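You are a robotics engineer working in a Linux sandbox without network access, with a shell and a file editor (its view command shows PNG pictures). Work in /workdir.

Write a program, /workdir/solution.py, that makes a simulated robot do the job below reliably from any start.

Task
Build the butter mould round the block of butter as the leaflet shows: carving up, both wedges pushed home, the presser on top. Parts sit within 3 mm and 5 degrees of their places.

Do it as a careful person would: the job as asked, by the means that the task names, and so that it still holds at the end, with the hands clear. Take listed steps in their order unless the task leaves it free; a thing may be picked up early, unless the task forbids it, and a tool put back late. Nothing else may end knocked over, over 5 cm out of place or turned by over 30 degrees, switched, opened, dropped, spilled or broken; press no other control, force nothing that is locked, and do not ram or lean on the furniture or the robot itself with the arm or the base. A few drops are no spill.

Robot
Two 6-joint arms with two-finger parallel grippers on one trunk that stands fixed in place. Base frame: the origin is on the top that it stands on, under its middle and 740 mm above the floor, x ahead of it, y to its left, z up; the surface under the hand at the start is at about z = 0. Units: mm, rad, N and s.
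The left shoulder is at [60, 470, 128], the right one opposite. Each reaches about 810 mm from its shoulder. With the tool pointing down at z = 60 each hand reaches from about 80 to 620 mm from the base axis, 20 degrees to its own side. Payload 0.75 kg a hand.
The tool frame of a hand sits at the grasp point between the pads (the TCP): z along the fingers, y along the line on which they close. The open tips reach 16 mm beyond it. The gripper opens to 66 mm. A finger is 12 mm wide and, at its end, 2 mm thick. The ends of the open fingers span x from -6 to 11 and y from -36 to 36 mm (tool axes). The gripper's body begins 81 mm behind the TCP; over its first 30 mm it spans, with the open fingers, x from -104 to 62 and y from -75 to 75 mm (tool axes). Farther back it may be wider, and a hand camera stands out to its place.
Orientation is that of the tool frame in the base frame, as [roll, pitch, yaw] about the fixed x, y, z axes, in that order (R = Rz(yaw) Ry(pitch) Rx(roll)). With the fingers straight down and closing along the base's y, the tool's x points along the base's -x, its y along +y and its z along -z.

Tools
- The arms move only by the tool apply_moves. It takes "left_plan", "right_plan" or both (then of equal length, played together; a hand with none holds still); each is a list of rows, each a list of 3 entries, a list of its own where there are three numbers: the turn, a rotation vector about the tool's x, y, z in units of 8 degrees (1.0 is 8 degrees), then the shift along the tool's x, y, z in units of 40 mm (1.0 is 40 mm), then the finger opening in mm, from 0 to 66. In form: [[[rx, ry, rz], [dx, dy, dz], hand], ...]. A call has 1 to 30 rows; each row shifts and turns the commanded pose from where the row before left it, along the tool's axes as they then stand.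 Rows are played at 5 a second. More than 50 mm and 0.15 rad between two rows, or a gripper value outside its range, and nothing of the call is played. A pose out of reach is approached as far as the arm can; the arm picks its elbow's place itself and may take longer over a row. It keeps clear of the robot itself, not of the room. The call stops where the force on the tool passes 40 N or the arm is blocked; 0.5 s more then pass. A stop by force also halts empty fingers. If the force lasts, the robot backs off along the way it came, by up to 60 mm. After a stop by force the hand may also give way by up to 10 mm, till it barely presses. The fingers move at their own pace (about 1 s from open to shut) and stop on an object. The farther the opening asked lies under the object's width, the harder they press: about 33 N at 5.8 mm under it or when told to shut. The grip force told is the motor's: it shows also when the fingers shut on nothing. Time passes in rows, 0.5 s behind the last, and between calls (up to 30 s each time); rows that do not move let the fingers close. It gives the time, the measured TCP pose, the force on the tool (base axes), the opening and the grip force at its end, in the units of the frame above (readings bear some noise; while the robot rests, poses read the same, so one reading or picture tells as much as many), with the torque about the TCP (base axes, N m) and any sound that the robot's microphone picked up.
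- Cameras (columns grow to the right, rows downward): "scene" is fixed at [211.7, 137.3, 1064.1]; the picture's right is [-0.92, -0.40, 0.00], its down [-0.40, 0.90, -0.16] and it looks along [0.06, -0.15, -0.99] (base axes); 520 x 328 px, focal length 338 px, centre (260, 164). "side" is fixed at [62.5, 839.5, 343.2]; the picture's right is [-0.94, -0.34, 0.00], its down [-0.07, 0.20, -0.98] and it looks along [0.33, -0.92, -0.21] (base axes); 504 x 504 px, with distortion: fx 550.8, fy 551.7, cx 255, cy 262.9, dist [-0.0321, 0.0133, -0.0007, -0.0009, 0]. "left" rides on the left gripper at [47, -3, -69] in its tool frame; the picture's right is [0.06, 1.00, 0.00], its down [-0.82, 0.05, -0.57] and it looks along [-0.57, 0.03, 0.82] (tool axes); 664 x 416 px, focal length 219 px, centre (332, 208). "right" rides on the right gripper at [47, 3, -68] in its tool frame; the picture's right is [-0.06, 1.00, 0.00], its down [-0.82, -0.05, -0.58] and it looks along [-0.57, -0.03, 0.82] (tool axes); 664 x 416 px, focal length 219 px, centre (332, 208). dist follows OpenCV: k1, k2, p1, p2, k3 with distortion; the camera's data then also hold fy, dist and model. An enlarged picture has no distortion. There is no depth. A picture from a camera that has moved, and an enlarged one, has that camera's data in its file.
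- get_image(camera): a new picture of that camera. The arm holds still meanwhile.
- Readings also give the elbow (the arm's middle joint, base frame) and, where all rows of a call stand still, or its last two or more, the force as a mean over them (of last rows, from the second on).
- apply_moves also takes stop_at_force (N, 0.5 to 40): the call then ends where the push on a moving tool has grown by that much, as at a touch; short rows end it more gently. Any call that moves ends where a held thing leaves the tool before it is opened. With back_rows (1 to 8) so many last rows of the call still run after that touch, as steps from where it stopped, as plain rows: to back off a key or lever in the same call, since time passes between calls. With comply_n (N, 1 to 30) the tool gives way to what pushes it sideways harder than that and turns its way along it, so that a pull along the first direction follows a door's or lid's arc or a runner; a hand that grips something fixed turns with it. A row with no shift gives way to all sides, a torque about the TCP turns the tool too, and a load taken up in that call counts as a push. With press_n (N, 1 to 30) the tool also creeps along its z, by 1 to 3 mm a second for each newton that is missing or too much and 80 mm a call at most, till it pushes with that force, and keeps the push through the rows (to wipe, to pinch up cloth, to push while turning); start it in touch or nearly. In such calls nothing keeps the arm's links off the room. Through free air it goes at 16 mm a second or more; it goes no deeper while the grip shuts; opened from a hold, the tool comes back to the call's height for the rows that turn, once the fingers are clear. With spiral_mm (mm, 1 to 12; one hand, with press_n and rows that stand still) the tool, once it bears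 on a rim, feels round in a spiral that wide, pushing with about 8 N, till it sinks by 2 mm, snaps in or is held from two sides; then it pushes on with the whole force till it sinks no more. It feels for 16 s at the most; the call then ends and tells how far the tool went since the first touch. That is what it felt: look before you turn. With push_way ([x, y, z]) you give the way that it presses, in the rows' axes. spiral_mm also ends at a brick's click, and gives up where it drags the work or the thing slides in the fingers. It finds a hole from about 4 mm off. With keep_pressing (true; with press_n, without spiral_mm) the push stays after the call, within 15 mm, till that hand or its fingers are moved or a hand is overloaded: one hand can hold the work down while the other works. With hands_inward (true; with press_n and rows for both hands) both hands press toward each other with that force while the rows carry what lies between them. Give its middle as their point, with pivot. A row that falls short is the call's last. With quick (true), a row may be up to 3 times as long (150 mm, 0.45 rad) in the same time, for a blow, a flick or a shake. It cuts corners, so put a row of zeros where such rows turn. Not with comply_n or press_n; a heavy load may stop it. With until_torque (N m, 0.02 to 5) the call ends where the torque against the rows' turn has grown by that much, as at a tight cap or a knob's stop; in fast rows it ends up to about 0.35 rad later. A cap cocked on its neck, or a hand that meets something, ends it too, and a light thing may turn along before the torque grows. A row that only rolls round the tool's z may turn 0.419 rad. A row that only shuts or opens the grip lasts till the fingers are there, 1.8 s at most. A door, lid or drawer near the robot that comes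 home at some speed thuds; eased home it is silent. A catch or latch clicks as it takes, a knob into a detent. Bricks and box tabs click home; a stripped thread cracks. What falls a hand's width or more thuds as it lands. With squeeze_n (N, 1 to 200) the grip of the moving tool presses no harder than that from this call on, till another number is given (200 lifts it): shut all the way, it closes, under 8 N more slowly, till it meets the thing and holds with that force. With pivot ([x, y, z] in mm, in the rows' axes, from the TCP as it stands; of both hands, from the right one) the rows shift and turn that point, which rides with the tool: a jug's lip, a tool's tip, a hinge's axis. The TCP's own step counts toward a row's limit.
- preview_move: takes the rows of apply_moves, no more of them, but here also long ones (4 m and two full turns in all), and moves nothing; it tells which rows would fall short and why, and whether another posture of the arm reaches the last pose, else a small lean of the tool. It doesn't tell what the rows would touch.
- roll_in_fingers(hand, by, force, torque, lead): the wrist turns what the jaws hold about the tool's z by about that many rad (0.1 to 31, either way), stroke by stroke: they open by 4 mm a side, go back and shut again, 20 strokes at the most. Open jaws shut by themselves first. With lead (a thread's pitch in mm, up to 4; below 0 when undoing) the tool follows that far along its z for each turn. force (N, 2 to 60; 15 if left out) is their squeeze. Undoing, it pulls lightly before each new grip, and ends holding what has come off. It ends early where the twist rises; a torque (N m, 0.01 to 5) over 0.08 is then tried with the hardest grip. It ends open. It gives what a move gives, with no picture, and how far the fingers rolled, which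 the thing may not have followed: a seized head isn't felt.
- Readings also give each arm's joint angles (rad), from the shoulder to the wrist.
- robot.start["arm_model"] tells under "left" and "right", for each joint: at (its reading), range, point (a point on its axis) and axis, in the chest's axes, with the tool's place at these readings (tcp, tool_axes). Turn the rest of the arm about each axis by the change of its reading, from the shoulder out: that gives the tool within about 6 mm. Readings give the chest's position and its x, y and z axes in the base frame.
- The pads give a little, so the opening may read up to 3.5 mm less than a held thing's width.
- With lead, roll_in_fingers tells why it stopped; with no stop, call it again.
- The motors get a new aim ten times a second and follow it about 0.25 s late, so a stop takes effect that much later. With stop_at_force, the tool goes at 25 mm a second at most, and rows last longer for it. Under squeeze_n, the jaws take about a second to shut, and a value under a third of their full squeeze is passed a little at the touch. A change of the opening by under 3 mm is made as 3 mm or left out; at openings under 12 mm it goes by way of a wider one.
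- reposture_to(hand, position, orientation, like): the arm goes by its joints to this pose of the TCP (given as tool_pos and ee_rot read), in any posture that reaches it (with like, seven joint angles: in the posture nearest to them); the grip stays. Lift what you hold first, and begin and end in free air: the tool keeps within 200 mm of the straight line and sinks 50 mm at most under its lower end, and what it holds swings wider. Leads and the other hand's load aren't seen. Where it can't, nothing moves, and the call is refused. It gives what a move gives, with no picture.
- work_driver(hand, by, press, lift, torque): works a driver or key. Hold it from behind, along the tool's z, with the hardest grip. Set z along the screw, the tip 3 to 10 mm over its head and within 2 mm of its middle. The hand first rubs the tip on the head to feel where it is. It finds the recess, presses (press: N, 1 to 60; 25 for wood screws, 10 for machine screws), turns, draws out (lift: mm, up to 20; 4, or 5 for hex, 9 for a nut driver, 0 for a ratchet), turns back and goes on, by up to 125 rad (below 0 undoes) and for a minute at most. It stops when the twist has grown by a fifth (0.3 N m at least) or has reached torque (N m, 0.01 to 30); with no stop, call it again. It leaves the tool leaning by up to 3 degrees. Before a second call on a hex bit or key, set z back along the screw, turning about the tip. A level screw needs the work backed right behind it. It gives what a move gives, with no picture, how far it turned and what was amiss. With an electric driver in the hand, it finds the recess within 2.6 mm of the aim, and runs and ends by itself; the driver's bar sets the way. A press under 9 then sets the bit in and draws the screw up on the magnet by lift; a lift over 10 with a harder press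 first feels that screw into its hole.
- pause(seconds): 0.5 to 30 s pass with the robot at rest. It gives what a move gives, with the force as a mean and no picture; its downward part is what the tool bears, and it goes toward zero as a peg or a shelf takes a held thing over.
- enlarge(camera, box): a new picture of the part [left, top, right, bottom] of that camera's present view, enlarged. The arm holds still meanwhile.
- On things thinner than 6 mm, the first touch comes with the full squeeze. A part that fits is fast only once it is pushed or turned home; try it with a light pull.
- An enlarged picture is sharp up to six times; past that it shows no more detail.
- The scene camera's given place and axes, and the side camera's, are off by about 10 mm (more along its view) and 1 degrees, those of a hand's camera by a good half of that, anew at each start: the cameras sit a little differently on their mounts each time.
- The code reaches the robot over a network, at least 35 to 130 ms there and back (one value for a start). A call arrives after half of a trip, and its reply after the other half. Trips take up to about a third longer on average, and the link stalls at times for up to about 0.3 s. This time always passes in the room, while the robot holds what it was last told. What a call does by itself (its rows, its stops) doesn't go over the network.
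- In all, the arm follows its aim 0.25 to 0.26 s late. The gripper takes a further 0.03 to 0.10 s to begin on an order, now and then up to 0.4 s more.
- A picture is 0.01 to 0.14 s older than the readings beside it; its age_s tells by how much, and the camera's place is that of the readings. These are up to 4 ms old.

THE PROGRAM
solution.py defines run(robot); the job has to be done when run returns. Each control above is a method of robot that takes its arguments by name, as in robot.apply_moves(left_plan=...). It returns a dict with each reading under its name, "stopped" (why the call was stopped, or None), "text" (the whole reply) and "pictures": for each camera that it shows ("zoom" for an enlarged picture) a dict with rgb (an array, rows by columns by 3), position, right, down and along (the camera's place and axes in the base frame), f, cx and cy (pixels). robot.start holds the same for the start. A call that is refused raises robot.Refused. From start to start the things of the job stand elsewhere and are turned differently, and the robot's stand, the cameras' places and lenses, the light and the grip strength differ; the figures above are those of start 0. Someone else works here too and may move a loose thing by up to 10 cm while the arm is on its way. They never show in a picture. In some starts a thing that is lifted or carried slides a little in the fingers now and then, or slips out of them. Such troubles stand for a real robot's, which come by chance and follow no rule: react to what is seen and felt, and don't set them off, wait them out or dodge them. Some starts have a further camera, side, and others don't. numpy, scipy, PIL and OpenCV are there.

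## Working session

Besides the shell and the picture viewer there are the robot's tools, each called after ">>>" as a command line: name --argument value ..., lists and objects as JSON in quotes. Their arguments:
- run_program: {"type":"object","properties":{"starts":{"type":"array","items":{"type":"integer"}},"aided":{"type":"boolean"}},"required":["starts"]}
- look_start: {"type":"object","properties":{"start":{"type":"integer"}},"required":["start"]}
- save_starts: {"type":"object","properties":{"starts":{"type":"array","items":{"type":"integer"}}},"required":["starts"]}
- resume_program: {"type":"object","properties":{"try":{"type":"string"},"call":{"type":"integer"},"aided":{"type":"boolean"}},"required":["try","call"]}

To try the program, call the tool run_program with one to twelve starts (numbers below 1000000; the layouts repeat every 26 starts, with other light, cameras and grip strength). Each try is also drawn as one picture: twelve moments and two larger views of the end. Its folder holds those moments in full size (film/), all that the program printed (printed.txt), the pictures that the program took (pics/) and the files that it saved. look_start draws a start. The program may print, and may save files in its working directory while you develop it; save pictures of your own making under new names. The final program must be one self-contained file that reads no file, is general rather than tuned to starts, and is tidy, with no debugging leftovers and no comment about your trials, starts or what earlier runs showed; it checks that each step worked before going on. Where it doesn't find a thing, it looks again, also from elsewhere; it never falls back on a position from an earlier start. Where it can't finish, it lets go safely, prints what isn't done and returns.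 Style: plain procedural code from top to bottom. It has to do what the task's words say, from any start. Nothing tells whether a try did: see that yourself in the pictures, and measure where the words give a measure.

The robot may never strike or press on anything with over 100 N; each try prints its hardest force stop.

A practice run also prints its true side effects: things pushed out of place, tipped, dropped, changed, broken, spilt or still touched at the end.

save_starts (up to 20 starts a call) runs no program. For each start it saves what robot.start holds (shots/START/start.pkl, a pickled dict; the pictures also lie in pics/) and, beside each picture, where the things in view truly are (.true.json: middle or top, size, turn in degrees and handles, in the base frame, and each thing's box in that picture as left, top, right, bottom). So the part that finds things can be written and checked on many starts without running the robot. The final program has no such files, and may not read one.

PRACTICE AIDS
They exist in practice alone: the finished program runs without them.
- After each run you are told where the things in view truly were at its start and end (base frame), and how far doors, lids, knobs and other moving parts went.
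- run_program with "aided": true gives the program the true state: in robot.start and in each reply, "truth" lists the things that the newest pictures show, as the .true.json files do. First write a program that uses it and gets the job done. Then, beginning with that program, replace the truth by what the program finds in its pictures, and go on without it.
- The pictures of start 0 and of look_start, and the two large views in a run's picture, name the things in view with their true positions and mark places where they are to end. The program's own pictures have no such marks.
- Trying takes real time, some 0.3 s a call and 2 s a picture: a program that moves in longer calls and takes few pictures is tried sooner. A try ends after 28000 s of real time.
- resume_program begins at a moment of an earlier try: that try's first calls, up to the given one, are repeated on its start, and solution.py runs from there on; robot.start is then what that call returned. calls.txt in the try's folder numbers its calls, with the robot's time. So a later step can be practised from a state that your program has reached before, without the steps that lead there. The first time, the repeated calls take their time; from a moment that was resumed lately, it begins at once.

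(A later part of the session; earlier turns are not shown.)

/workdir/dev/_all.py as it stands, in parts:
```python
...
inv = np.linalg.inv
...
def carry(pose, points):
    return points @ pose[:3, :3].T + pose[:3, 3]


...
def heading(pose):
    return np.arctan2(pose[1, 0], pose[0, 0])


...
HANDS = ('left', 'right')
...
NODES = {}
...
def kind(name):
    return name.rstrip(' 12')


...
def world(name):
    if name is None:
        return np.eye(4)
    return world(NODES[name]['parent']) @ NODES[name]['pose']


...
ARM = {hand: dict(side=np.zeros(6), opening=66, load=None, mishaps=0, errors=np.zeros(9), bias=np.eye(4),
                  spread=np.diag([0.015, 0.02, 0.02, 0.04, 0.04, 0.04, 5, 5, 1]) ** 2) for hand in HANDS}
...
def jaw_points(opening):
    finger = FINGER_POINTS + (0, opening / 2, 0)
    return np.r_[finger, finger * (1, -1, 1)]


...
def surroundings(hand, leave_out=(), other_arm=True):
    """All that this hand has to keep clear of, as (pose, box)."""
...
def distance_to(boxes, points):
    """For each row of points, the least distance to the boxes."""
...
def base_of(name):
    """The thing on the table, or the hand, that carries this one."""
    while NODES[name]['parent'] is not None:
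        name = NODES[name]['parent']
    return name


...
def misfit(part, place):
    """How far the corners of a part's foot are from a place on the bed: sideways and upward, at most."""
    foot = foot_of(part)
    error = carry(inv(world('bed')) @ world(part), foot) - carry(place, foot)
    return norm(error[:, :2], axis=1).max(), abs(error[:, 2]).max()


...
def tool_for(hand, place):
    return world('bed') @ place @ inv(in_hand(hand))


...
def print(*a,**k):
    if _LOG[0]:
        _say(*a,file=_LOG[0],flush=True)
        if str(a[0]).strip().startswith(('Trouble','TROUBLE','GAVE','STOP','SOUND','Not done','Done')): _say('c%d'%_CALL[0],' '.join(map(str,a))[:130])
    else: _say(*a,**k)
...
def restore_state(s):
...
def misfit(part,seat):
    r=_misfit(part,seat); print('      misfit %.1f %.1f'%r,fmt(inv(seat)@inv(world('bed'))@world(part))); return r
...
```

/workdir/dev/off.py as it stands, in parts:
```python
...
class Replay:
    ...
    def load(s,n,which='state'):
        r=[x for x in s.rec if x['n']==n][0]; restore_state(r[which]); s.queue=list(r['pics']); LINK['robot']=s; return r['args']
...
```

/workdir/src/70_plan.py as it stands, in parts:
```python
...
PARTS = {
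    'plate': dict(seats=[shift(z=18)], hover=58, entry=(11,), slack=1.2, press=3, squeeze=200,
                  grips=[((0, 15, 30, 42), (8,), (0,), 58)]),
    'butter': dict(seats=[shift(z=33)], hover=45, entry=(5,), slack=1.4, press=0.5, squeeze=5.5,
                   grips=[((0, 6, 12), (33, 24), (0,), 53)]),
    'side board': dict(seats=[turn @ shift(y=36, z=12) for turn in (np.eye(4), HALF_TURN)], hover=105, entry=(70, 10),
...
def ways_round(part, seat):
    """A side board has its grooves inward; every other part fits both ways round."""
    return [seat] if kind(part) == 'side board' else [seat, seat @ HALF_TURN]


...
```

View /workdir/m1.png

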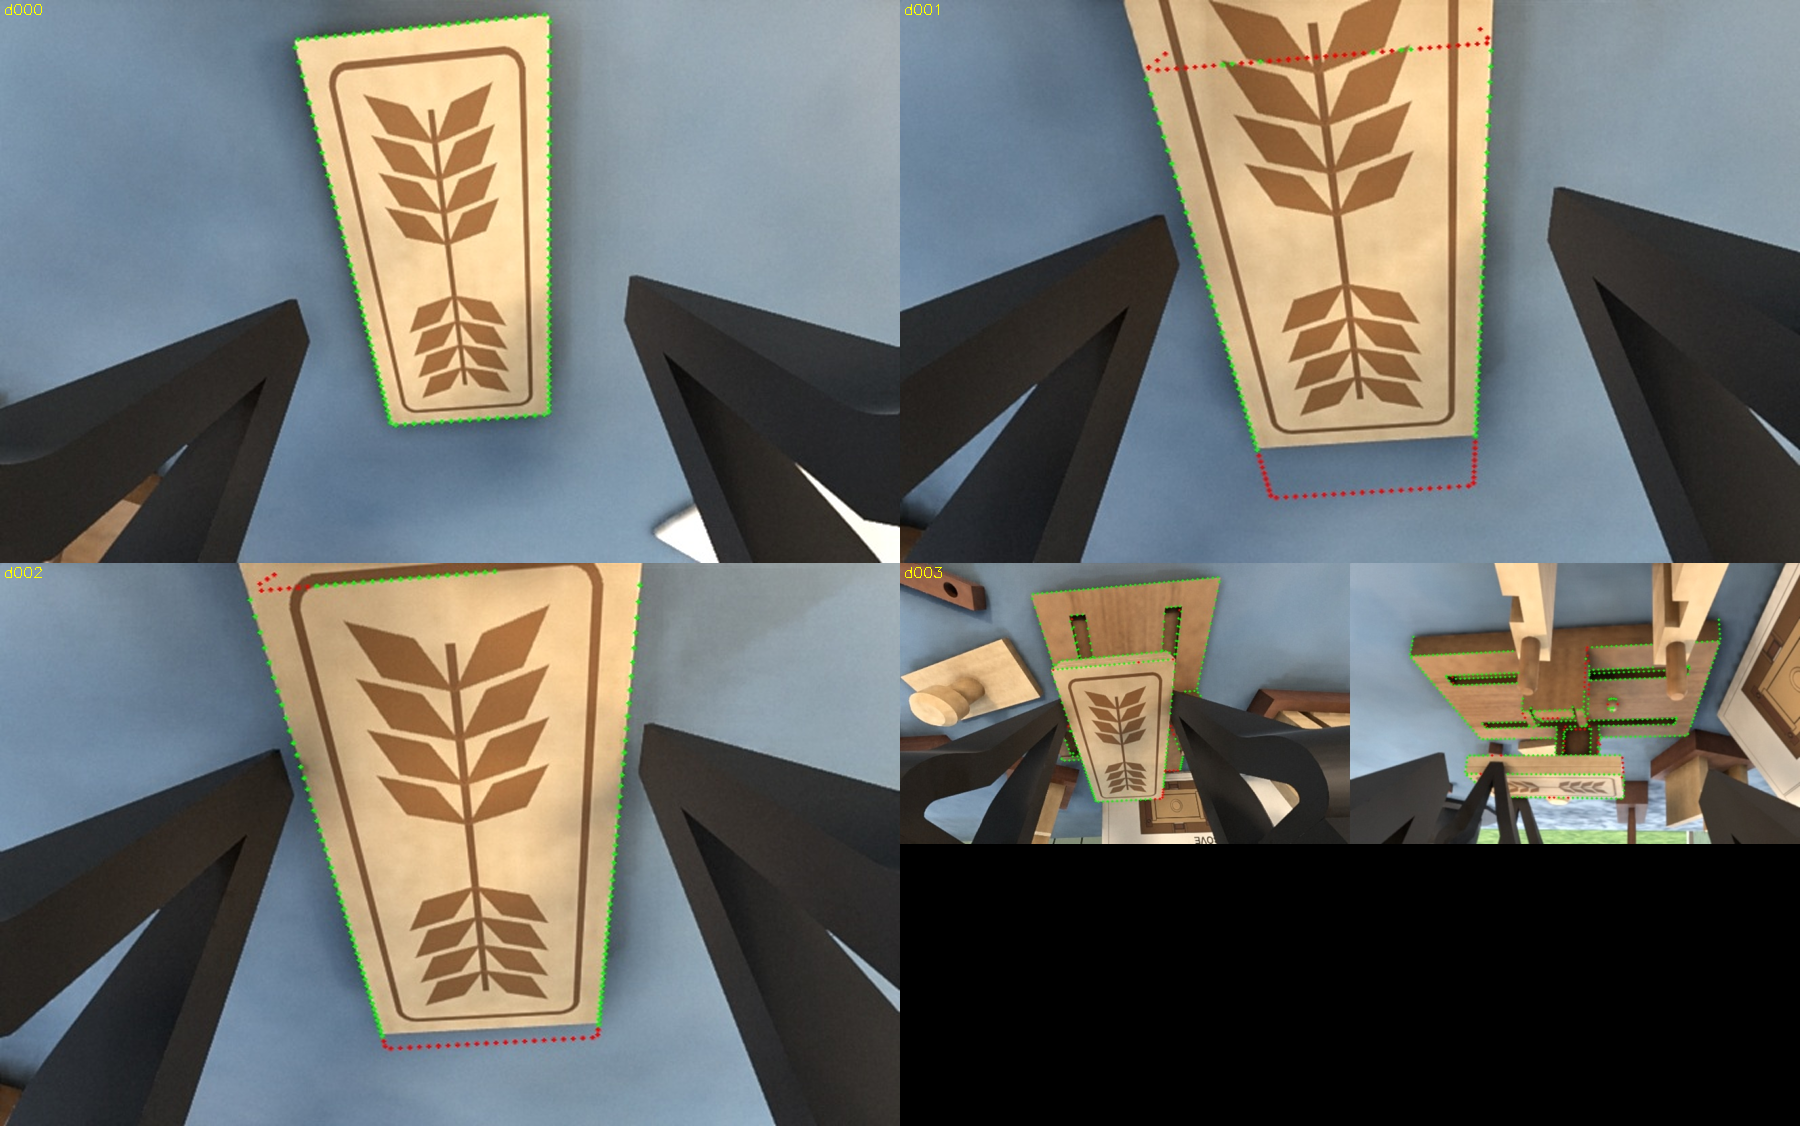

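View /workdir/m.png

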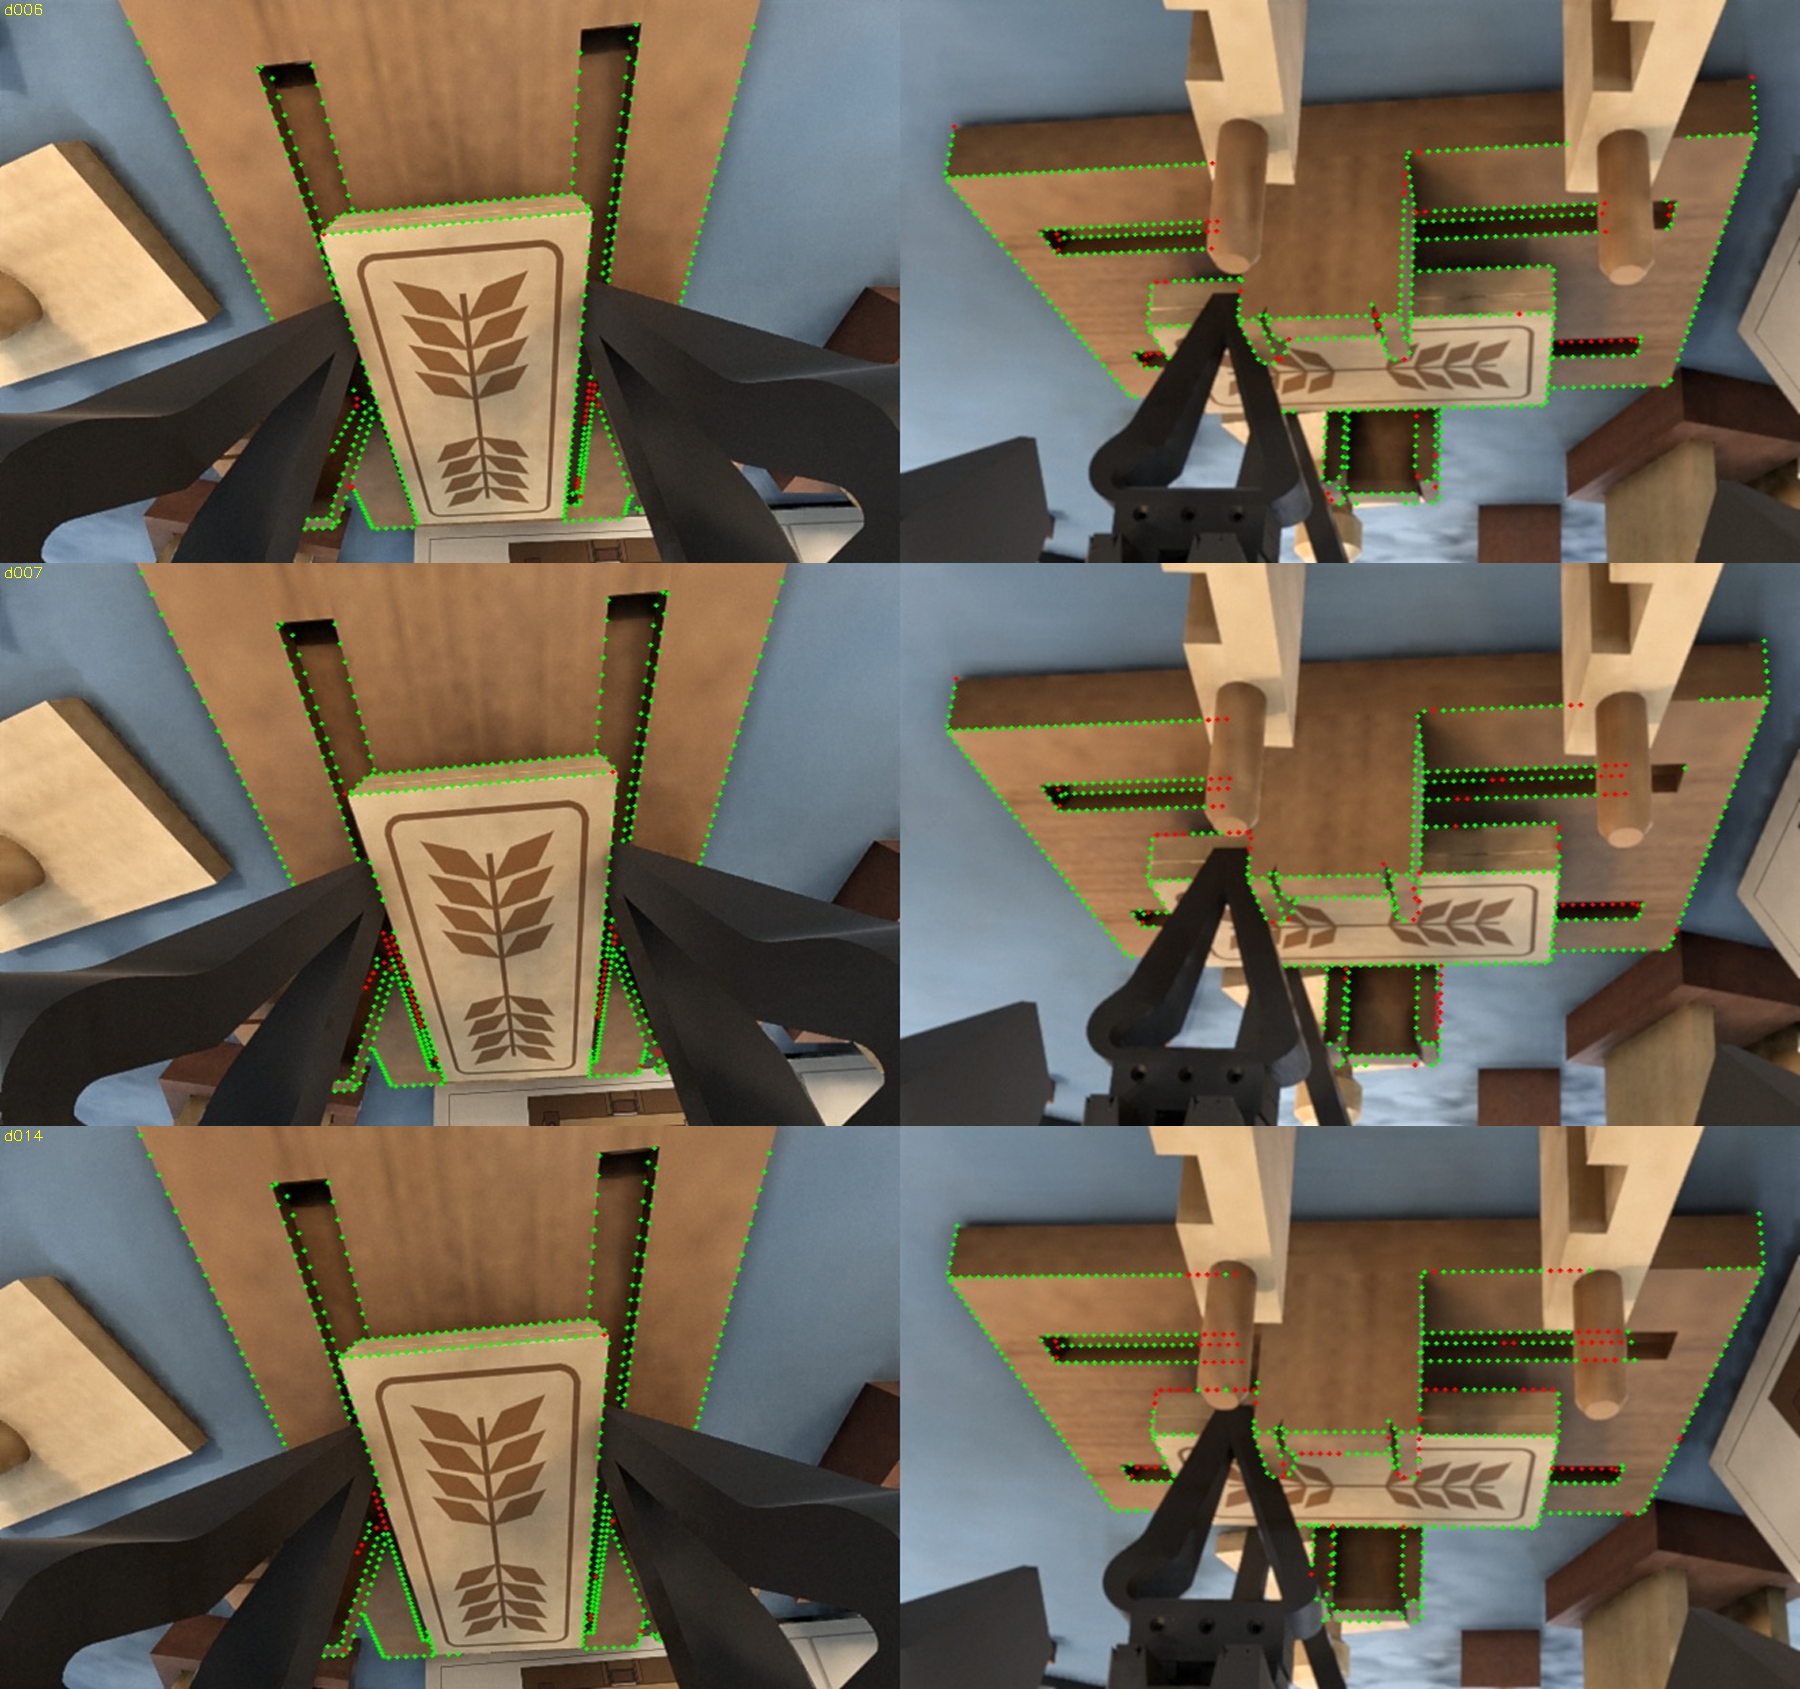

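```bash
cd /workdir && cat > /tmp/a1.py <<'EOF'
exec(open('/workdir/dev/off.py').read())
VERB[0]=0
for run in sorted(glob.glob('/workdir/runs/040_*')+glob.glob('/workdir/runs/037_*')):
    rec=pickle.load(open(run+'/looks.pkl','rb')); out=[]; jaw=[]; last=None
    for r in rec:
        s=r['after']; hands,name,doubt,also=r['args']
        if also!='bed': continue
        b=s['nodes']['butter']
        if b['parent']=='bed' and s['nodes'][name]['parent']=='bed' and kind(name) in('butter','side board','end board'):
            out.append('%s[%.1f %.1f]'%(name[0],*b['pose'][:2,3]))
        if doubt==25 and kind(name) in PARTS and s['nodes'][name]['parent']!='bed' and s['nodes'][name]['parent']:
            restore_state(s); hand=base_of(name)
            if hand not in HANDS: continue
            seat=min([w for st in PARTS[kind(name)]['seats'] for w in ways_round(name,st)],key=lambda w:misfit.__globals__['_misfit'](name,w)[0])
            j=carry(tool_for(hand,seat),jaw_points(ARM[hand]['gap']))
            d=distance_to(surroundings(hand,(),False),j[None])[0]
            if d<4: jaw.append('%s %.1f'%(name[:3],d))
    print(run[-12:],*out,'| jaws',*jaw)
EOF
python3 /tmp/a1.py
```

```text
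037_start182 b[-0.2 1.1] s[-2.4 2.8] b[0.1 0.1] s[0.1 -2.6] | jaws pla 3.5 sid 3.2
037_start183 b[0.9 -0.6] s[0.7 -0.1] s[0.5 -0.4] e[0.6 -0.3] e[0.5 -0.6] | jaws pla 3.7 sid 2.8 sid 3.9 end 3.5 end 2.1 wed 3.0 tie 3.6
037_start184 b[0.3 -0.2] s[0.1 -0.1] s[0.4 -0.1] e[0.4 -0.6] e[0.5 -0.2] | jaws pla 3.4 sid 3.6 tie 3.7
037_start185 b[-1.3 -0.2] s[-1.3 -1.9] s[-1.4 -0.3] e[-1.7 -0.3] e[-1.4 -0.3] | jaws pla 3.3 sid 1.7
037_start186 b[-0.8 -1.5] s[-0.8 -1.5] s[-0.7 -1.3] e[-0.6 -1.0] e[-0.4 -1.3] | jaws pla 1.7 sid 3.9
037_start187 b[-0.1 0.8] s[-0.1 0.7] s[-0.6 -0.3] e[-0.9 -0.2] e[0.0 1.1] | jaws pla 2.9 end 1.4 wed 3.9 tie 1.5
037_start188 b[-0.7 0.2] s[-0.9 0.0] s[-0.9 0.2] e[-1.4 -0.0] e[-0.7 0.2] | jaws pla 3.5
037_start189 b[-0.6 -1.1] s[-0.6 -2.3] s[-0.8 -2.0] e[-0.6 -2.1] e[-0.9 -1.8] | jaws pla 3.4 sid 1.7
037_start190 b[-0.0 -0.2] s[-0.8 -2.6] s[-1.0 -2.6] e[-0.7 -2.6] e[-0.8 -2.6] | jaws pla 3.9 sid 3.1 sid 2.6 end 2.2 wed 2.6 tie 4.0
037_start191 b[-0.3 -0.2] s[-1.5 -4.1] s[-2.5 1.8] e[-2.5 1.9] e[-2.4 1.5] | jaws pla 2.7 sid 2.4 sid 0.8 tie 4.0
037_start192 b[0.1 0.3] s[0.1 0.4] s[-0.0 0.3] e[0.1 0.1] e[0.1 0.3] | jaws pla 3.7 sid 2.7 sid 3.8
037_start194 b[-0.6 -0.2] s[-0.7 0.7] s[-0.8 0.7] | jaws pla 3.8 sid 3.4 end 1.1
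040_start208 b[-0.3 -0.1] s[0.0 0.5] s[-0.2 -1.2] e[-0.4 -1.2] e[-0.1 -0.9] | jaws pla 3.5
040_start209 b[-0.8 0.5] s[-0.8 0.9] s[-0.8 0.7] e[-1.1 0.9] e[-1.0 0.5] | jaws end 1.1 end 1.5 wed 2.6 tie 3.6 tie 3.1
040_start210 b[-0.9 0.4] s[-0.9 -0.5] s[-0.6 -1.9] e[-1.1 -0.2] e[-0.6 -0.1] | jaws tie 3.3 tie 3.7
040_start211 b[-1.2 -0.4] s[-1.3 -0.4] s[-1.8 3.6] e[-1.8 3.6] e[-1.8 3.5] | jaws pla 1.8
040_start212 b[-0.7 -0.1] s[-0.7 -0.5] s[-0.8 -0.1] e[-0.9 -0.2] e[-0.6 -0.1] | jaws pla 3.4 tie 4.0
040_start213 b[-0.5 -0.1] s[-0.6 0.1] s[-0.7 -0.2] e[-0.6 -0.1] e[-0.6 -0.1] | jaws pla 3.6 end 1.4 wed 3.7 tie 3.2 tie 2.9
040_start214 b[-0.3 0.3] s[-0.3 -2.0] s[-0.1 -0.8] e[-0.2 -1.1] e[-0.1 -1.0] | jaws pla 3.0 tie 3.5
040_start215 b[-0.4 0.1] s[-0.6 0.2] s[-0.7 -0.7] e[-0.7 -0.4] e[-0.6 -0.7] | jaws pla 1.4
040_start217 b[-0.3 -0.3] s[-0.1 -0.2] s[-0.4 -0.0] e[-0.5 -0.2] e[0.1 -0.1] | jaws pla -1.8 pla 2.8 tie 3.7 tie 2.9
040_start218 b[-0.1 -0.2] s[-0.2 -1.9] s[-0.0 -1.7] e[-0.0 -2.0] e[0.4 -1.4] | jaws pla 2.5 tie 2.3 tie 3.3
040_start219 b[-0.5 0.6] s[-0.6 1.2] s[-1.0 -0.2] e[-0.2 -0.3] e[-0.2 0.1] | jaws pla 3.9 end 2.7 end 0.9 tie 3.3
040_start220 b[-0.7 0.2] s[-0.8 0.5] s[-0.2 1.5] e[-0.7 0.2] e[-1.0 0.3] | jaws pla 2.9 end 1.0 end 1.9 tie 2.9
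```

```bash
cd /workdir && cat > /tmp/a2.py <<'EOF'
exec(open('/workdir/dev/off.py').read())
import re
VERB[0]=0
for run in sys.argv[1:]:
    run='/workdir/runs/'+run
    rec=pickle.load(open(run+'/looks.pkl','rb')); L=open(run+'/log.txt').read().split('\n'); print(run[-12:])
    for r in rec:
        s=r['after']; hands,name,doubt,also=r['args']
        if also!='bed' or kind(name)!='side board': continue
        restore_state(s)
        T=inv(world('bed'))@world(name); sg=np.sign(T[1,3]); b=NODES['butter']['pose']
        i=[k for k,l in enumerate(L) if 'look%03d'%r['n'] in l][0]
        top=(T@(0,0,max(0,73-T[2,3]),1))[1]*sg-36
        print('  %03d h%4.0f foot%+.1f top%+.1f yaw%+.1f | butter x%+.1f y%+.1f r%+.1f'%(r['n'],T[2,3]-12,T[1,3]*sg-36,top,(np.degrees(heading(T))+90)%180-90,b[0,3],b[1,3]*sg,(np.degrees(heading(b))+90)%180-90),'W' if 'WIGGLE' in L[i-1] else ' ',L[i].split(' go')[1][:120] if doubt<25 else '')
EOF
python3 /tmp/a2.py 040_start211 040_start214 040_start218 037_start191 037_start190 037_start189 037_start182 037_start185
```

```text
040_start211
  024 h 103 foot-2.2 top-2.2 yaw+0.5 | butter x-1.2 y-0.3 r-0.6   
  025 h  69 foot+0.6 top+0.6 yaw-0.1 | butter x-1.2 y-0.4 r-0.6    2.6+0 0.2-0
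  026 h  11 foot+0.2 top+0.7 yaw-0.0 | butter x-1.1 y-0.3 r-0.3    1.0-0 0.5-0 1.2-0 1.2-0 2.1-1 2.5-2 1.5-2 2.0-1 1.9-1 2.0-4 1.5-2 1.1-2 2.0-2 1.4-1 1.4-2 0.9-1 1.9+1 1.6+0
  027 h  11 foot+0.2 top+0.5 yaw+0.1 | butter x-1.4 y-0.3 r-0.5    2.0+2 0.7+0
  028 h  -0 foot-0.5 top-0.1 yaw+0.1 | butter x-1.1 y-0.2 r-0.0    1.9+2 1.2-0 1.1+3
  029 h  -0 foot-0.1 top-0.2 yaw+0.1 | butter x-1.3 y-0.4 r-0.5    3.7-0
  033 h 107 foot+0.5 top+0.5 yaw+0.4 | butter x-1.0 y+0.4 r-0.3   
  034 h  70 foot-1.0 top-1.0 yaw-0.4 | butter x-1.1 y+0.3 r-0.5    1.5-2 1.2+0
  035 h  71 foot+1.2 top+1.2 yaw-0.1 | butter x-1.1 y+0.3 r-0.4    1.2+1
  036 h  10 foot-0.2 top-0.6 yaw+0.1 | butter x-1.8 y-3.6 r-0.1 W  2.1+3 1.0+1 2.0+4 5.3-1 0.5-1 3.9+5 2.3+4 1.7+3 0.5+1 1.0+2 1.7+3 2.7+1 2.1-1 2.9+4 1.3+1 1.1+4 1.0+3 0.7-0
  037 h   0 foot+0.1 top-1.0 yaw+0.1 | butter x-1.8 y-3.6 r-0.1    0.7-1 1.4+3
  038 h   0 foot+0.1 top-0.2 yaw+0.1 | butter x-1.8 y-3.6 r-0.2    0.7+0
040_start214
  020 h 105 foot+2.9 top+2.9 yaw+0.0 | butter x-0.1 y+0.1 r-0.1   
  021 h  70 foot+1.4 top+1.4 yaw+0.3 | butter x-0.1 y+0.3 r-0.0    1.7-1 3.2-0 2.0+0 0.8-1
  022 h  70 foot+0.5 top+0.5 yaw+0.2 | butter x-0.2 y+0.4 r+0.1    1.0+0
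  023 h  13 foot+2.7 top+2.1 yaw+0.1 | butter x-0.6 y-0.1 r+0.2 W  1.9+2 1.2+2 1.9+6 3.2+1 1.8-2 1.8-2 1.7+2 0.3+0 1.3+1 2.1+1 0.7-0 1.5+2 1.1+3 1.1+3 1.7-2 1.4-2 1.4-1 2.7+1 1.5+2
  024 h  11 foot-0.2 top-0.1 yaw+0.0 | butter x-0.4 y-1.8 r-0.1    1.1+4 3.3+1 0.0+1
  025 h   0 foot-1.1 top+0.2 yaw+0.1 | butter x-0.5 y-1.4 r-0.0    1.9+1 2.1+0 1.0+1 1.1+3
  026 h   0 foot-1.6 top-0.2 yaw+0.0 | butter x-0.3 y-2.0 r-0.2    3.4+0
  030 h 101 foot-3.6 top-3.6 yaw+0.5 | butter x-0.2 y+2.6 r-0.1   
  031 h  69 foot+0.7 top+0.7 yaw-0.1 | butter x-0.1 y+2.2 r-0.3    1.1+4 1.1-0
  032 h  12 foot+0.3 top+0.4 yaw+0.2 | butter x-0.1 y+2.1 r-0.3    1.0-1 0.8-2 1.6-2 0.7-1 0.8+0 0.9-1 1.2-0 0.8-0 1.3-1 0.9-3 1.2-2 0.8-2 1.5-2 1.5+2
  033 h   2 foot+0.4 top+0.1 yaw-0.1 | butter x-0.1 y+1.5 r+0.0 W  2.7+5 4.3+5 1.3+4 1.3+6 1.1+5
  034 h  11 foot-1.3 top-1.0 yaw-0.1 | butter x+0.0 y+1.1 r-0.4    2.3+1 2.9+3 0.6+1
  035 h   0 foot-0.1 top-0.3 yaw-0.0 | butter x+0.0 y+0.8 r-0.5 W  2.7+3 1.7+1 0.8+1 1.7+6 1.4+3
  036 h   0 foot-0.1 top-0.3 yaw+0.1 | butter x-0.1 y+0.8 r-0.5    0.3+1
040_start218
  017 h 100 foot-2.0 top-2.0 yaw+0.4 | butter x-0.0 y+0.1 r-0.0   
  018 h  70 foot-1.4 top-1.4 yaw+0.3 | butter x-0.2 y-0.1 r-0.1    1.7+2 2.5-0 1.2-0
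  019 h  70 foot+0.7 top+0.7 yaw-0.2 | butter x-0.3 y+0.0 r+0.0    1.4+1 2.3-1 1.8-2 1.8-1 1.6-0 1.0+1
  020 h   9 foot+2.0 top+0.9 yaw+0.1 | butter x-0.1 y-1.6 r+0.3 W  2.2+3 0.9+4 0.8+5 1.0+5 2.8+1 2.4+0 2.2-0 2.6+1 1.5+1 2.1+2 3.9+0 1.5-1 1.9+1 2.0+0 1.4-0 1.9+2 3.3-2 0.8-1 0.8-1
  021 h   9 foot+0.6 top+0.2 yaw+0.1 | butter x-0.1 y-1.4 r+0.4    2.3+1 1.6+1 1.0-1
  022 h  10 foot-0.2 top-0.2 yaw+0.1 | butter x-0.1 y-1.5 r+0.4    0.7-0
  023 h   0 foot-0.8 top-0.2 yaw+0.1 | butter x-0.1 y-1.3 r+0.4    2.7+1 0.4+1 1.8+4 0.3+4
  024 h   0 foot-0.7 top-0.1 yaw+0.1 | butter x-0.2 y-1.9 r+0.3    2.6+1
  028 h 105 foot-0.7 top-0.7 yaw+0.2 | butter x+0.1 y+2.1 r+0.2   
  029 h  67 foot+2.8 top+2.8 yaw+0.1 | butter x+0.5 y+1.9 r+0.2    3.4+3 1.5-1 1.2-3 1.2+2 1.9+2 4.0-3
  030 h  70 foot+0.6 top+0.6 yaw-0.4 | butter x+0.2 y+1.8 r+0.2    4.3-4 1.2+1
  031 h  11 foot+0.3 top-0.1 yaw-0.0 | butter x-0.1 y+1.6 r+0.2    2.9+2 1.5+1 3.5+1 0.7+1 0.8+3 1.2+2 1.4+2 1.6+1 1.4+2 1.3+2 1.4+1 0.5-0
  032 h   0 foot+0.5 top-0.5 yaw+0.2 | butter x-0.1 y+1.6 r+0.3    1.5+1 1.3+3
  033 h   0 foot+0.8 top+0.2 yaw+0.2 | butter x-0.0 y+1.7 r+0.3    1.0+0
037_start191
  025 h 105 foot-2.1 top-2.1 yaw-0.1 | butter x-0.3 y-0.4 r-0.3   
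  026 h  70 foot+1.0 top+1.0 yaw+0.2 | butter x-0.3 y-0.5 r-0.2    2.0+1 1.7-1 2.3-4 2.1+0 1.5+1 2.0-0
  027 h  69 foot+1.1 top+1.1 yaw-0.0 | butter x-0.3 y-0.5 r-0.2    2.0+0 3.2-1 2.2-1 1.0-0
  028 h  54 foot-1.3 top-1.2 yaw+0.1 | butter x-0.4 y-0.6 r+0.0 W  3.1+5 2.3+3 0.3+3 2.5+6 1.2+5
  029 h  71 foot-0.0 top-0.0 yaw-0.2 | butter x-0.4 y-0.6 r-0.0    1.8+1 2.8+1 3.5+3 0.8+1
  030 h   9 foot+0.1 top+0.1 yaw+0.1 | butter x-0.4 y-0.5 r+0.0    1.4+1 1.6+1 1.1-1 1.0+1 1.3+1 0.9+1 0.5+1 1.0+1 2.1+1 1.6+0 0.6-1 1.0-1
  031 h  -0 foot-0.3 top-0.2 yaw-0.1 | butter x-0.4 y-0.6 r+0.0    1.6+3 1.1+1 0.6+2
  032 h   0 foot-0.1 top-0.2 yaw+0.0 | butter x-1.5 y-4.1 r-1.8    2.9+1
  036 h  99 foot-0.4 top-0.4 yaw-0.0 | butter x-1.2 y+3.9 r-1.4   
  037 h  70 foot-0.5 top-0.5 yaw+0.1 | butter x-1.1 y+3.9 r-1.6    0.8-0
  038 h  10 foot+1.5 top+0.9 yaw+0.4 | butter x-1.4 y+2.0 r-0.2    2.0+4 2.1+2 2.0+2 2.1+3 2.7-3 1.1-3 2.7+1 1.4+1 1.1+3 1.0+2 1.8+3 1.6-0 1.6-0 1.1-0 0.7+2 1.2+2 1.2+1 1.2+0
  039 h   6 foot+2.3 top+1.4 yaw-0.1 | butter x-1.5 y+1.6 r-0.1    1.6-2 1.9+1 2.7+1 1.3+1 1.7+2 2.9-4
  040 h   9 foot-1.3 top-1.7 yaw-0.3 | butter x-1.4 y+1.5 r-0.1    3.4-4 0.8-1
  041 h   9 foot+0.7 top+0.0 yaw+0.1 | butter x-1.5 y+1.6 r-0.1    2.8-1 2.0+3 1.3+2 1.8+0 0.5-0
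  042 h   0 foot-0.0 top-0.8 yaw-0.1 | butter x-1.8 y+1.5 r-0.2    1.2-2 0.9+2
  043 h   0 foot-0.1 top-0.4 yaw-0.0 | butter x-2.5 y-1.8 r-0.1    2.8-1
037_start190
  023 h 102 foot+0.6 top+0.6 yaw+0.3 | butter x-0.2 y-0.4 r+0.2   
  024 h  65 foot-0.5 top-0.5 yaw+0.2 | butter x-0.3 y-0.4 r+0.1    2.3+2 2.7-3 1.8-3 0.7+2 2.5+2 0.9-5
  025 h  68 foot-1.8 top-1.8 yaw+0.2 | butter x-0.2 y-0.4 r+0.1    2.2-6 1.3-1 0.9+4 2.9+3 1.2-2 2.3-2
  026 h  71 foot+0.1 top+0.1 yaw+0.2 | butter x-0.2 y-0.4 r+0.1    2.1-0 1.8-1 1.2+1
  027 h  11 foot+0.8 top+0.1 yaw-0.0 | butter x-0.1 y-0.6 r+0.3    4.0+5 2.7+1 1.7+2 2.8+4 2.0+2 1.3+3 2.6+1 1.5-1 3.0-1 1.0-1 1.5+1 1.6+1 1.4+1 1.7+2 1.9-1 1.1-1 1.1-1 2.6-3 0.5+1
  028 h   8 foot-1.6 top-1.7 yaw-0.1 | butter x-0.1 y-0.6 r+0.3    2.3+3 1.7+3 1.5+1 1.3-0 1.2-3 2.8-3
  029 h  10 foot-0.0 top-0.4 yaw+0.1 | butter x-0.1 y-0.6 r+0.3    2.3-1 1.1-1 1.0-1
  030 h   0 foot+0.0 top-0.5 yaw-0.2 | butter x-0.0 y-0.6 r+0.3    4.4+4 0.7+2 2.6+4 1.8+4 1.5+4
  031 h  -0 foot+0.6 top+0.6 yaw+0.1 | butter x-0.8 y-2.6 r+0.5    2.7+3
  035 h 103 foot-1.9 top-1.9 yaw+0.2 | butter x-0.8 y+3.2 r+0.6   
  036 h  70 foot+1.5 top+1.5 yaw+0.2 | butter x-0.9 y+2.7 r+0.6    4.1+1 1.4-1 0.6-1
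  037 h  70 foot+0.4 top+0.4 yaw+0.2 | butter x-0.9 y+2.7 r+0.7    2.1-0 1.1-0
  038 h  10 foot+0.6 top+0.5 yaw+0.1 | butter x-0.9 y+2.4 r+0.5    1.6-0 1.1-0 0.5+1 0.6+1 0.7+1 1.2+1 0.6+2 0.2+1 0.1+1
  039 h  -0 foot-0.3 top-0.2 yaw+0.1 | butter x-1.0 y+2.2 r+0.6    0.5+0 0.8+2
  040 h   0 foot-0.3 top-0.0 yaw+0.0 | butter x-1.0 y+2.6 r+0.6    2.1+0
037_start189
  018 h  98 foot-0.4 top-0.4 yaw-0.2 | butter x-0.7 y+1.1 r-0.1   
  019 h  69 foot-0.5 top-0.5 yaw+0.0 | butter x-0.8 y+1.3 r-0.1    1.5+1 3.2-1 0.9-1
  020 h  12 foot+2.7 top+2.4 yaw-0.0 | butter x-0.6 y+1.1 r-0.0    0.5-3 0.8-3 1.2-2 0.2+0 0.6+1 2.7-3 1.0-3 1.4+2 1.7+2 1.3-1 1.3-1 1.7-1 2.8-3 2.8+2 1.2+2 2.1+2
  021 h  12 foot+0.4 top+0.6 yaw-0.1 | butter x-0.6 y+1.1 r+0.1    0.9+1
  022 h   1 foot+0.2 top+0.9 yaw+0.0 | butter x-0.9 y+1.0 r+0.1    1.6+0 1.4-0 1.4+4
  023 h   0 foot+0.1 top+0.5 yaw+0.0 | butter x-0.6 y+2.3 r-0.0    1.9+3
  030 h 107 foot+0.8 top+0.8 yaw-0.8 | butter x-0.4 y-0.2 r-0.7   
  031 h  71 foot+0.6 top+0.6 yaw+0.0 | butter x-1.4 y-1.0 r-0.1    1.6+1 1.9-2 1.6-1 1.6+1 1.1-0
  032 h  10 foot+1.3 top+0.7 yaw-0.2 | butter x-0.8 y-1.7 r-0.3 W  0.8+1 0.9+2 1.8+6 0.6+2 0.7+1 1.0+0 0.5+1 0.4+2 1.0+2 3.1-4 1.7-2 1.7+1 1.7+2 1.1+1
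  033 h   0 foot-0.1 top-0.3 yaw+0.0 | butter x-0.9 y-1.8 r-0.3    2.3+4 1.5+1 0.3+2
  034 h   0 foot-0.2 top-0.1 yaw+0.0 | butter x-0.8 y-2.0 r-0.1    2.8+2
037_start182
  018 h 100 foot+2.3 top+2.3 yaw-0.8 | butter x-0.3 y-1.3 r-0.3   
  019 h  68 foot+0.5 top+0.5 yaw+0.0 | butter x-0.3 y-1.4 r-0.0    1.0-2 2.1-2 1.8-2 1.0+1 1.7+3 1.0-1
  020 h   9 foot-2.2 top-1.4 yaw-0.2 | butter x-0.2 y-1.2 r+0.2    1.6-1 1.5-0 1.3+0 2.0+1 1.4-2 1.0+0 1.4+1 1.4+1 1.3+2 1.4+1 1.0-0
  021 h  10 foot-0.7 top-0.9 yaw-0.0 | butter x-0.3 y-1.2 r+0.2    1.1-1 2.0-3 1.5-1 1.8+3 1.2-0
  022 h   0 foot+0.0 top-1.4 yaw+0.1 | butter x-0.1 y-1.0 r+0.4    2.2+2 0.8-1 1.5+3
  023 h   0 foot-0.0 top+0.4 yaw+0.1 | butter x-2.4 y-2.8 r+0.0    1.6+0
  075 h  99 foot+0.6 top+0.6 yaw-0.6 | butter x-0.1 y+0.1 r-0.1   
  076 h  71 foot-0.1 top-0.1 yaw-0.2 | butter x+0.0 y-0.0 r-0.2    2.1+1 2.0-0 0.5+1
  077 h  11 foot+0.3 top-0.3 yaw-0.3 | butter x+0.0 y+0.1 r-0.2    1.8+3 0.8+2 1.5+3 1.8+3 1.0-0 1.4+1 1.3+1 2.5+0 2.1-2 1.0-2 1.9+2 1.1-1 0.9+1 0.9+1
  078 h   0 foot+0.0 top-0.5 yaw-0.1 | butter x-0.0 y+0.1 r-0.1    0.9+2 1.0+3
  079 h   0 foot+0.2 top-0.2 yaw+0.0 | butter x+0.1 y-2.6 r+1.6    0.4+2
037_start185
  023 h 101 foot+2.1 top+2.1 yaw-0.4 | butter x-1.2 y-0.2 r-0.2   
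  024 h  71 foot-1.5 top-1.5 yaw-0.1 | butter x-1.2 y-0.3 r-0.2    2.5+2 2.1-2 0.7-3 2.1+0 1.0+0
  025 h  71 foot-0.3 top-0.3 yaw-0.2 | butter x-1.1 y-0.4 r-0.2    1.2+1 0.6+1
  026 h  21 foot-3.2 top-2.8 yaw+0.3 | butter x-1.2 y-0.6 r+0.0 W  3.4+3 2.6+2 0.2+2 3.2+5 2.0+2 0.6+2 1.6+3 2.6+4 0.9+3 1.1+3 1.2+5 3.1+1 2.5+0 0.8+1 3.6+6
  027 h  70 foot-0.6 top-0.6 yaw+0.2 | butter x-1.1 y-0.8 r+0.1    0.2-0 1.1+1
  028 h  12 foot+1.5 top+1.3 yaw-0.3 | butter x-1.3 y-2.0 r-0.1    2.6+4 1.4+2 1.2+3 0.9+3 1.7+4 1.7+4 1.8+1 1.1+4 1.7+4 1.8+3 3.1+1 1.0+5 1.6+5 1.8+2 1.3+2 0.7+2
  029 h  12 foot-0.2 top-0.1 yaw+0.1 | butter x-1.3 y-1.9 r-0.1    2.6+2 0.7+2
  030 h   0 foot-0.2 top-0.2 yaw+0.0 | butter x-1.3 y-1.9 r-0.2    1.3+2 0.9+3
  031 h   0 foot+0.3 top+0.2 yaw+0.0 | butter x-1.3 y-1.9 r-0.1    2.7+0
  041 h 105 foot-1.1 top-1.1 yaw+0.1 | butter x-1.1 y+1.9 r+0.2   
  042 h  72 foot-1.4 top-1.4 yaw-0.1 | butter x-1.3 y+1.8 r-0.1    1.4-2 1.9+1 0.7+1
  043 h  69 foot-0.3 top-0.3 yaw-0.2 | butter x-1.3 y+1.7 r+0.0    1.8+3 0.3+0
  044 h  12 foot-1.8 top-2.0 yaw-0.0 | butter x-1.4 y+0.4 r-0.1    3.1-0 5.6-7 2.5-6 2.0-6 0.9-6 0.4-5 1.2-8 0.9-6 1.2-3 1.4-2 1.2-2 1.2-2 1.7-3 1.5-3 1.5-1 1.5+1 2.9+2
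  045 h   8 foot+0.1 top-0.7 yaw-0.0 | butter x-1.4 y+0.3 r-0.2    2.2+0 1.0-2 1.5-2 2.0+0 2.0+1 0.1-2
  046 h  11 foot+0.3 top-0.1 yaw+0.1 | butter x-1.4 y+0.3 r-0.2    1.7-3 2.4-1 0.5+1
  047 h   1 foot-0.3 top-0.7 yaw-0.1 | butter x-1.4 y+0.2 r+0.0    2.7+5 1.4+1 0.6+5
  048 h  -0 foot+0.0 top-0.3 yaw-0.1 | butter x-1.4 y+0.3 r-0.1    1.8+5
```

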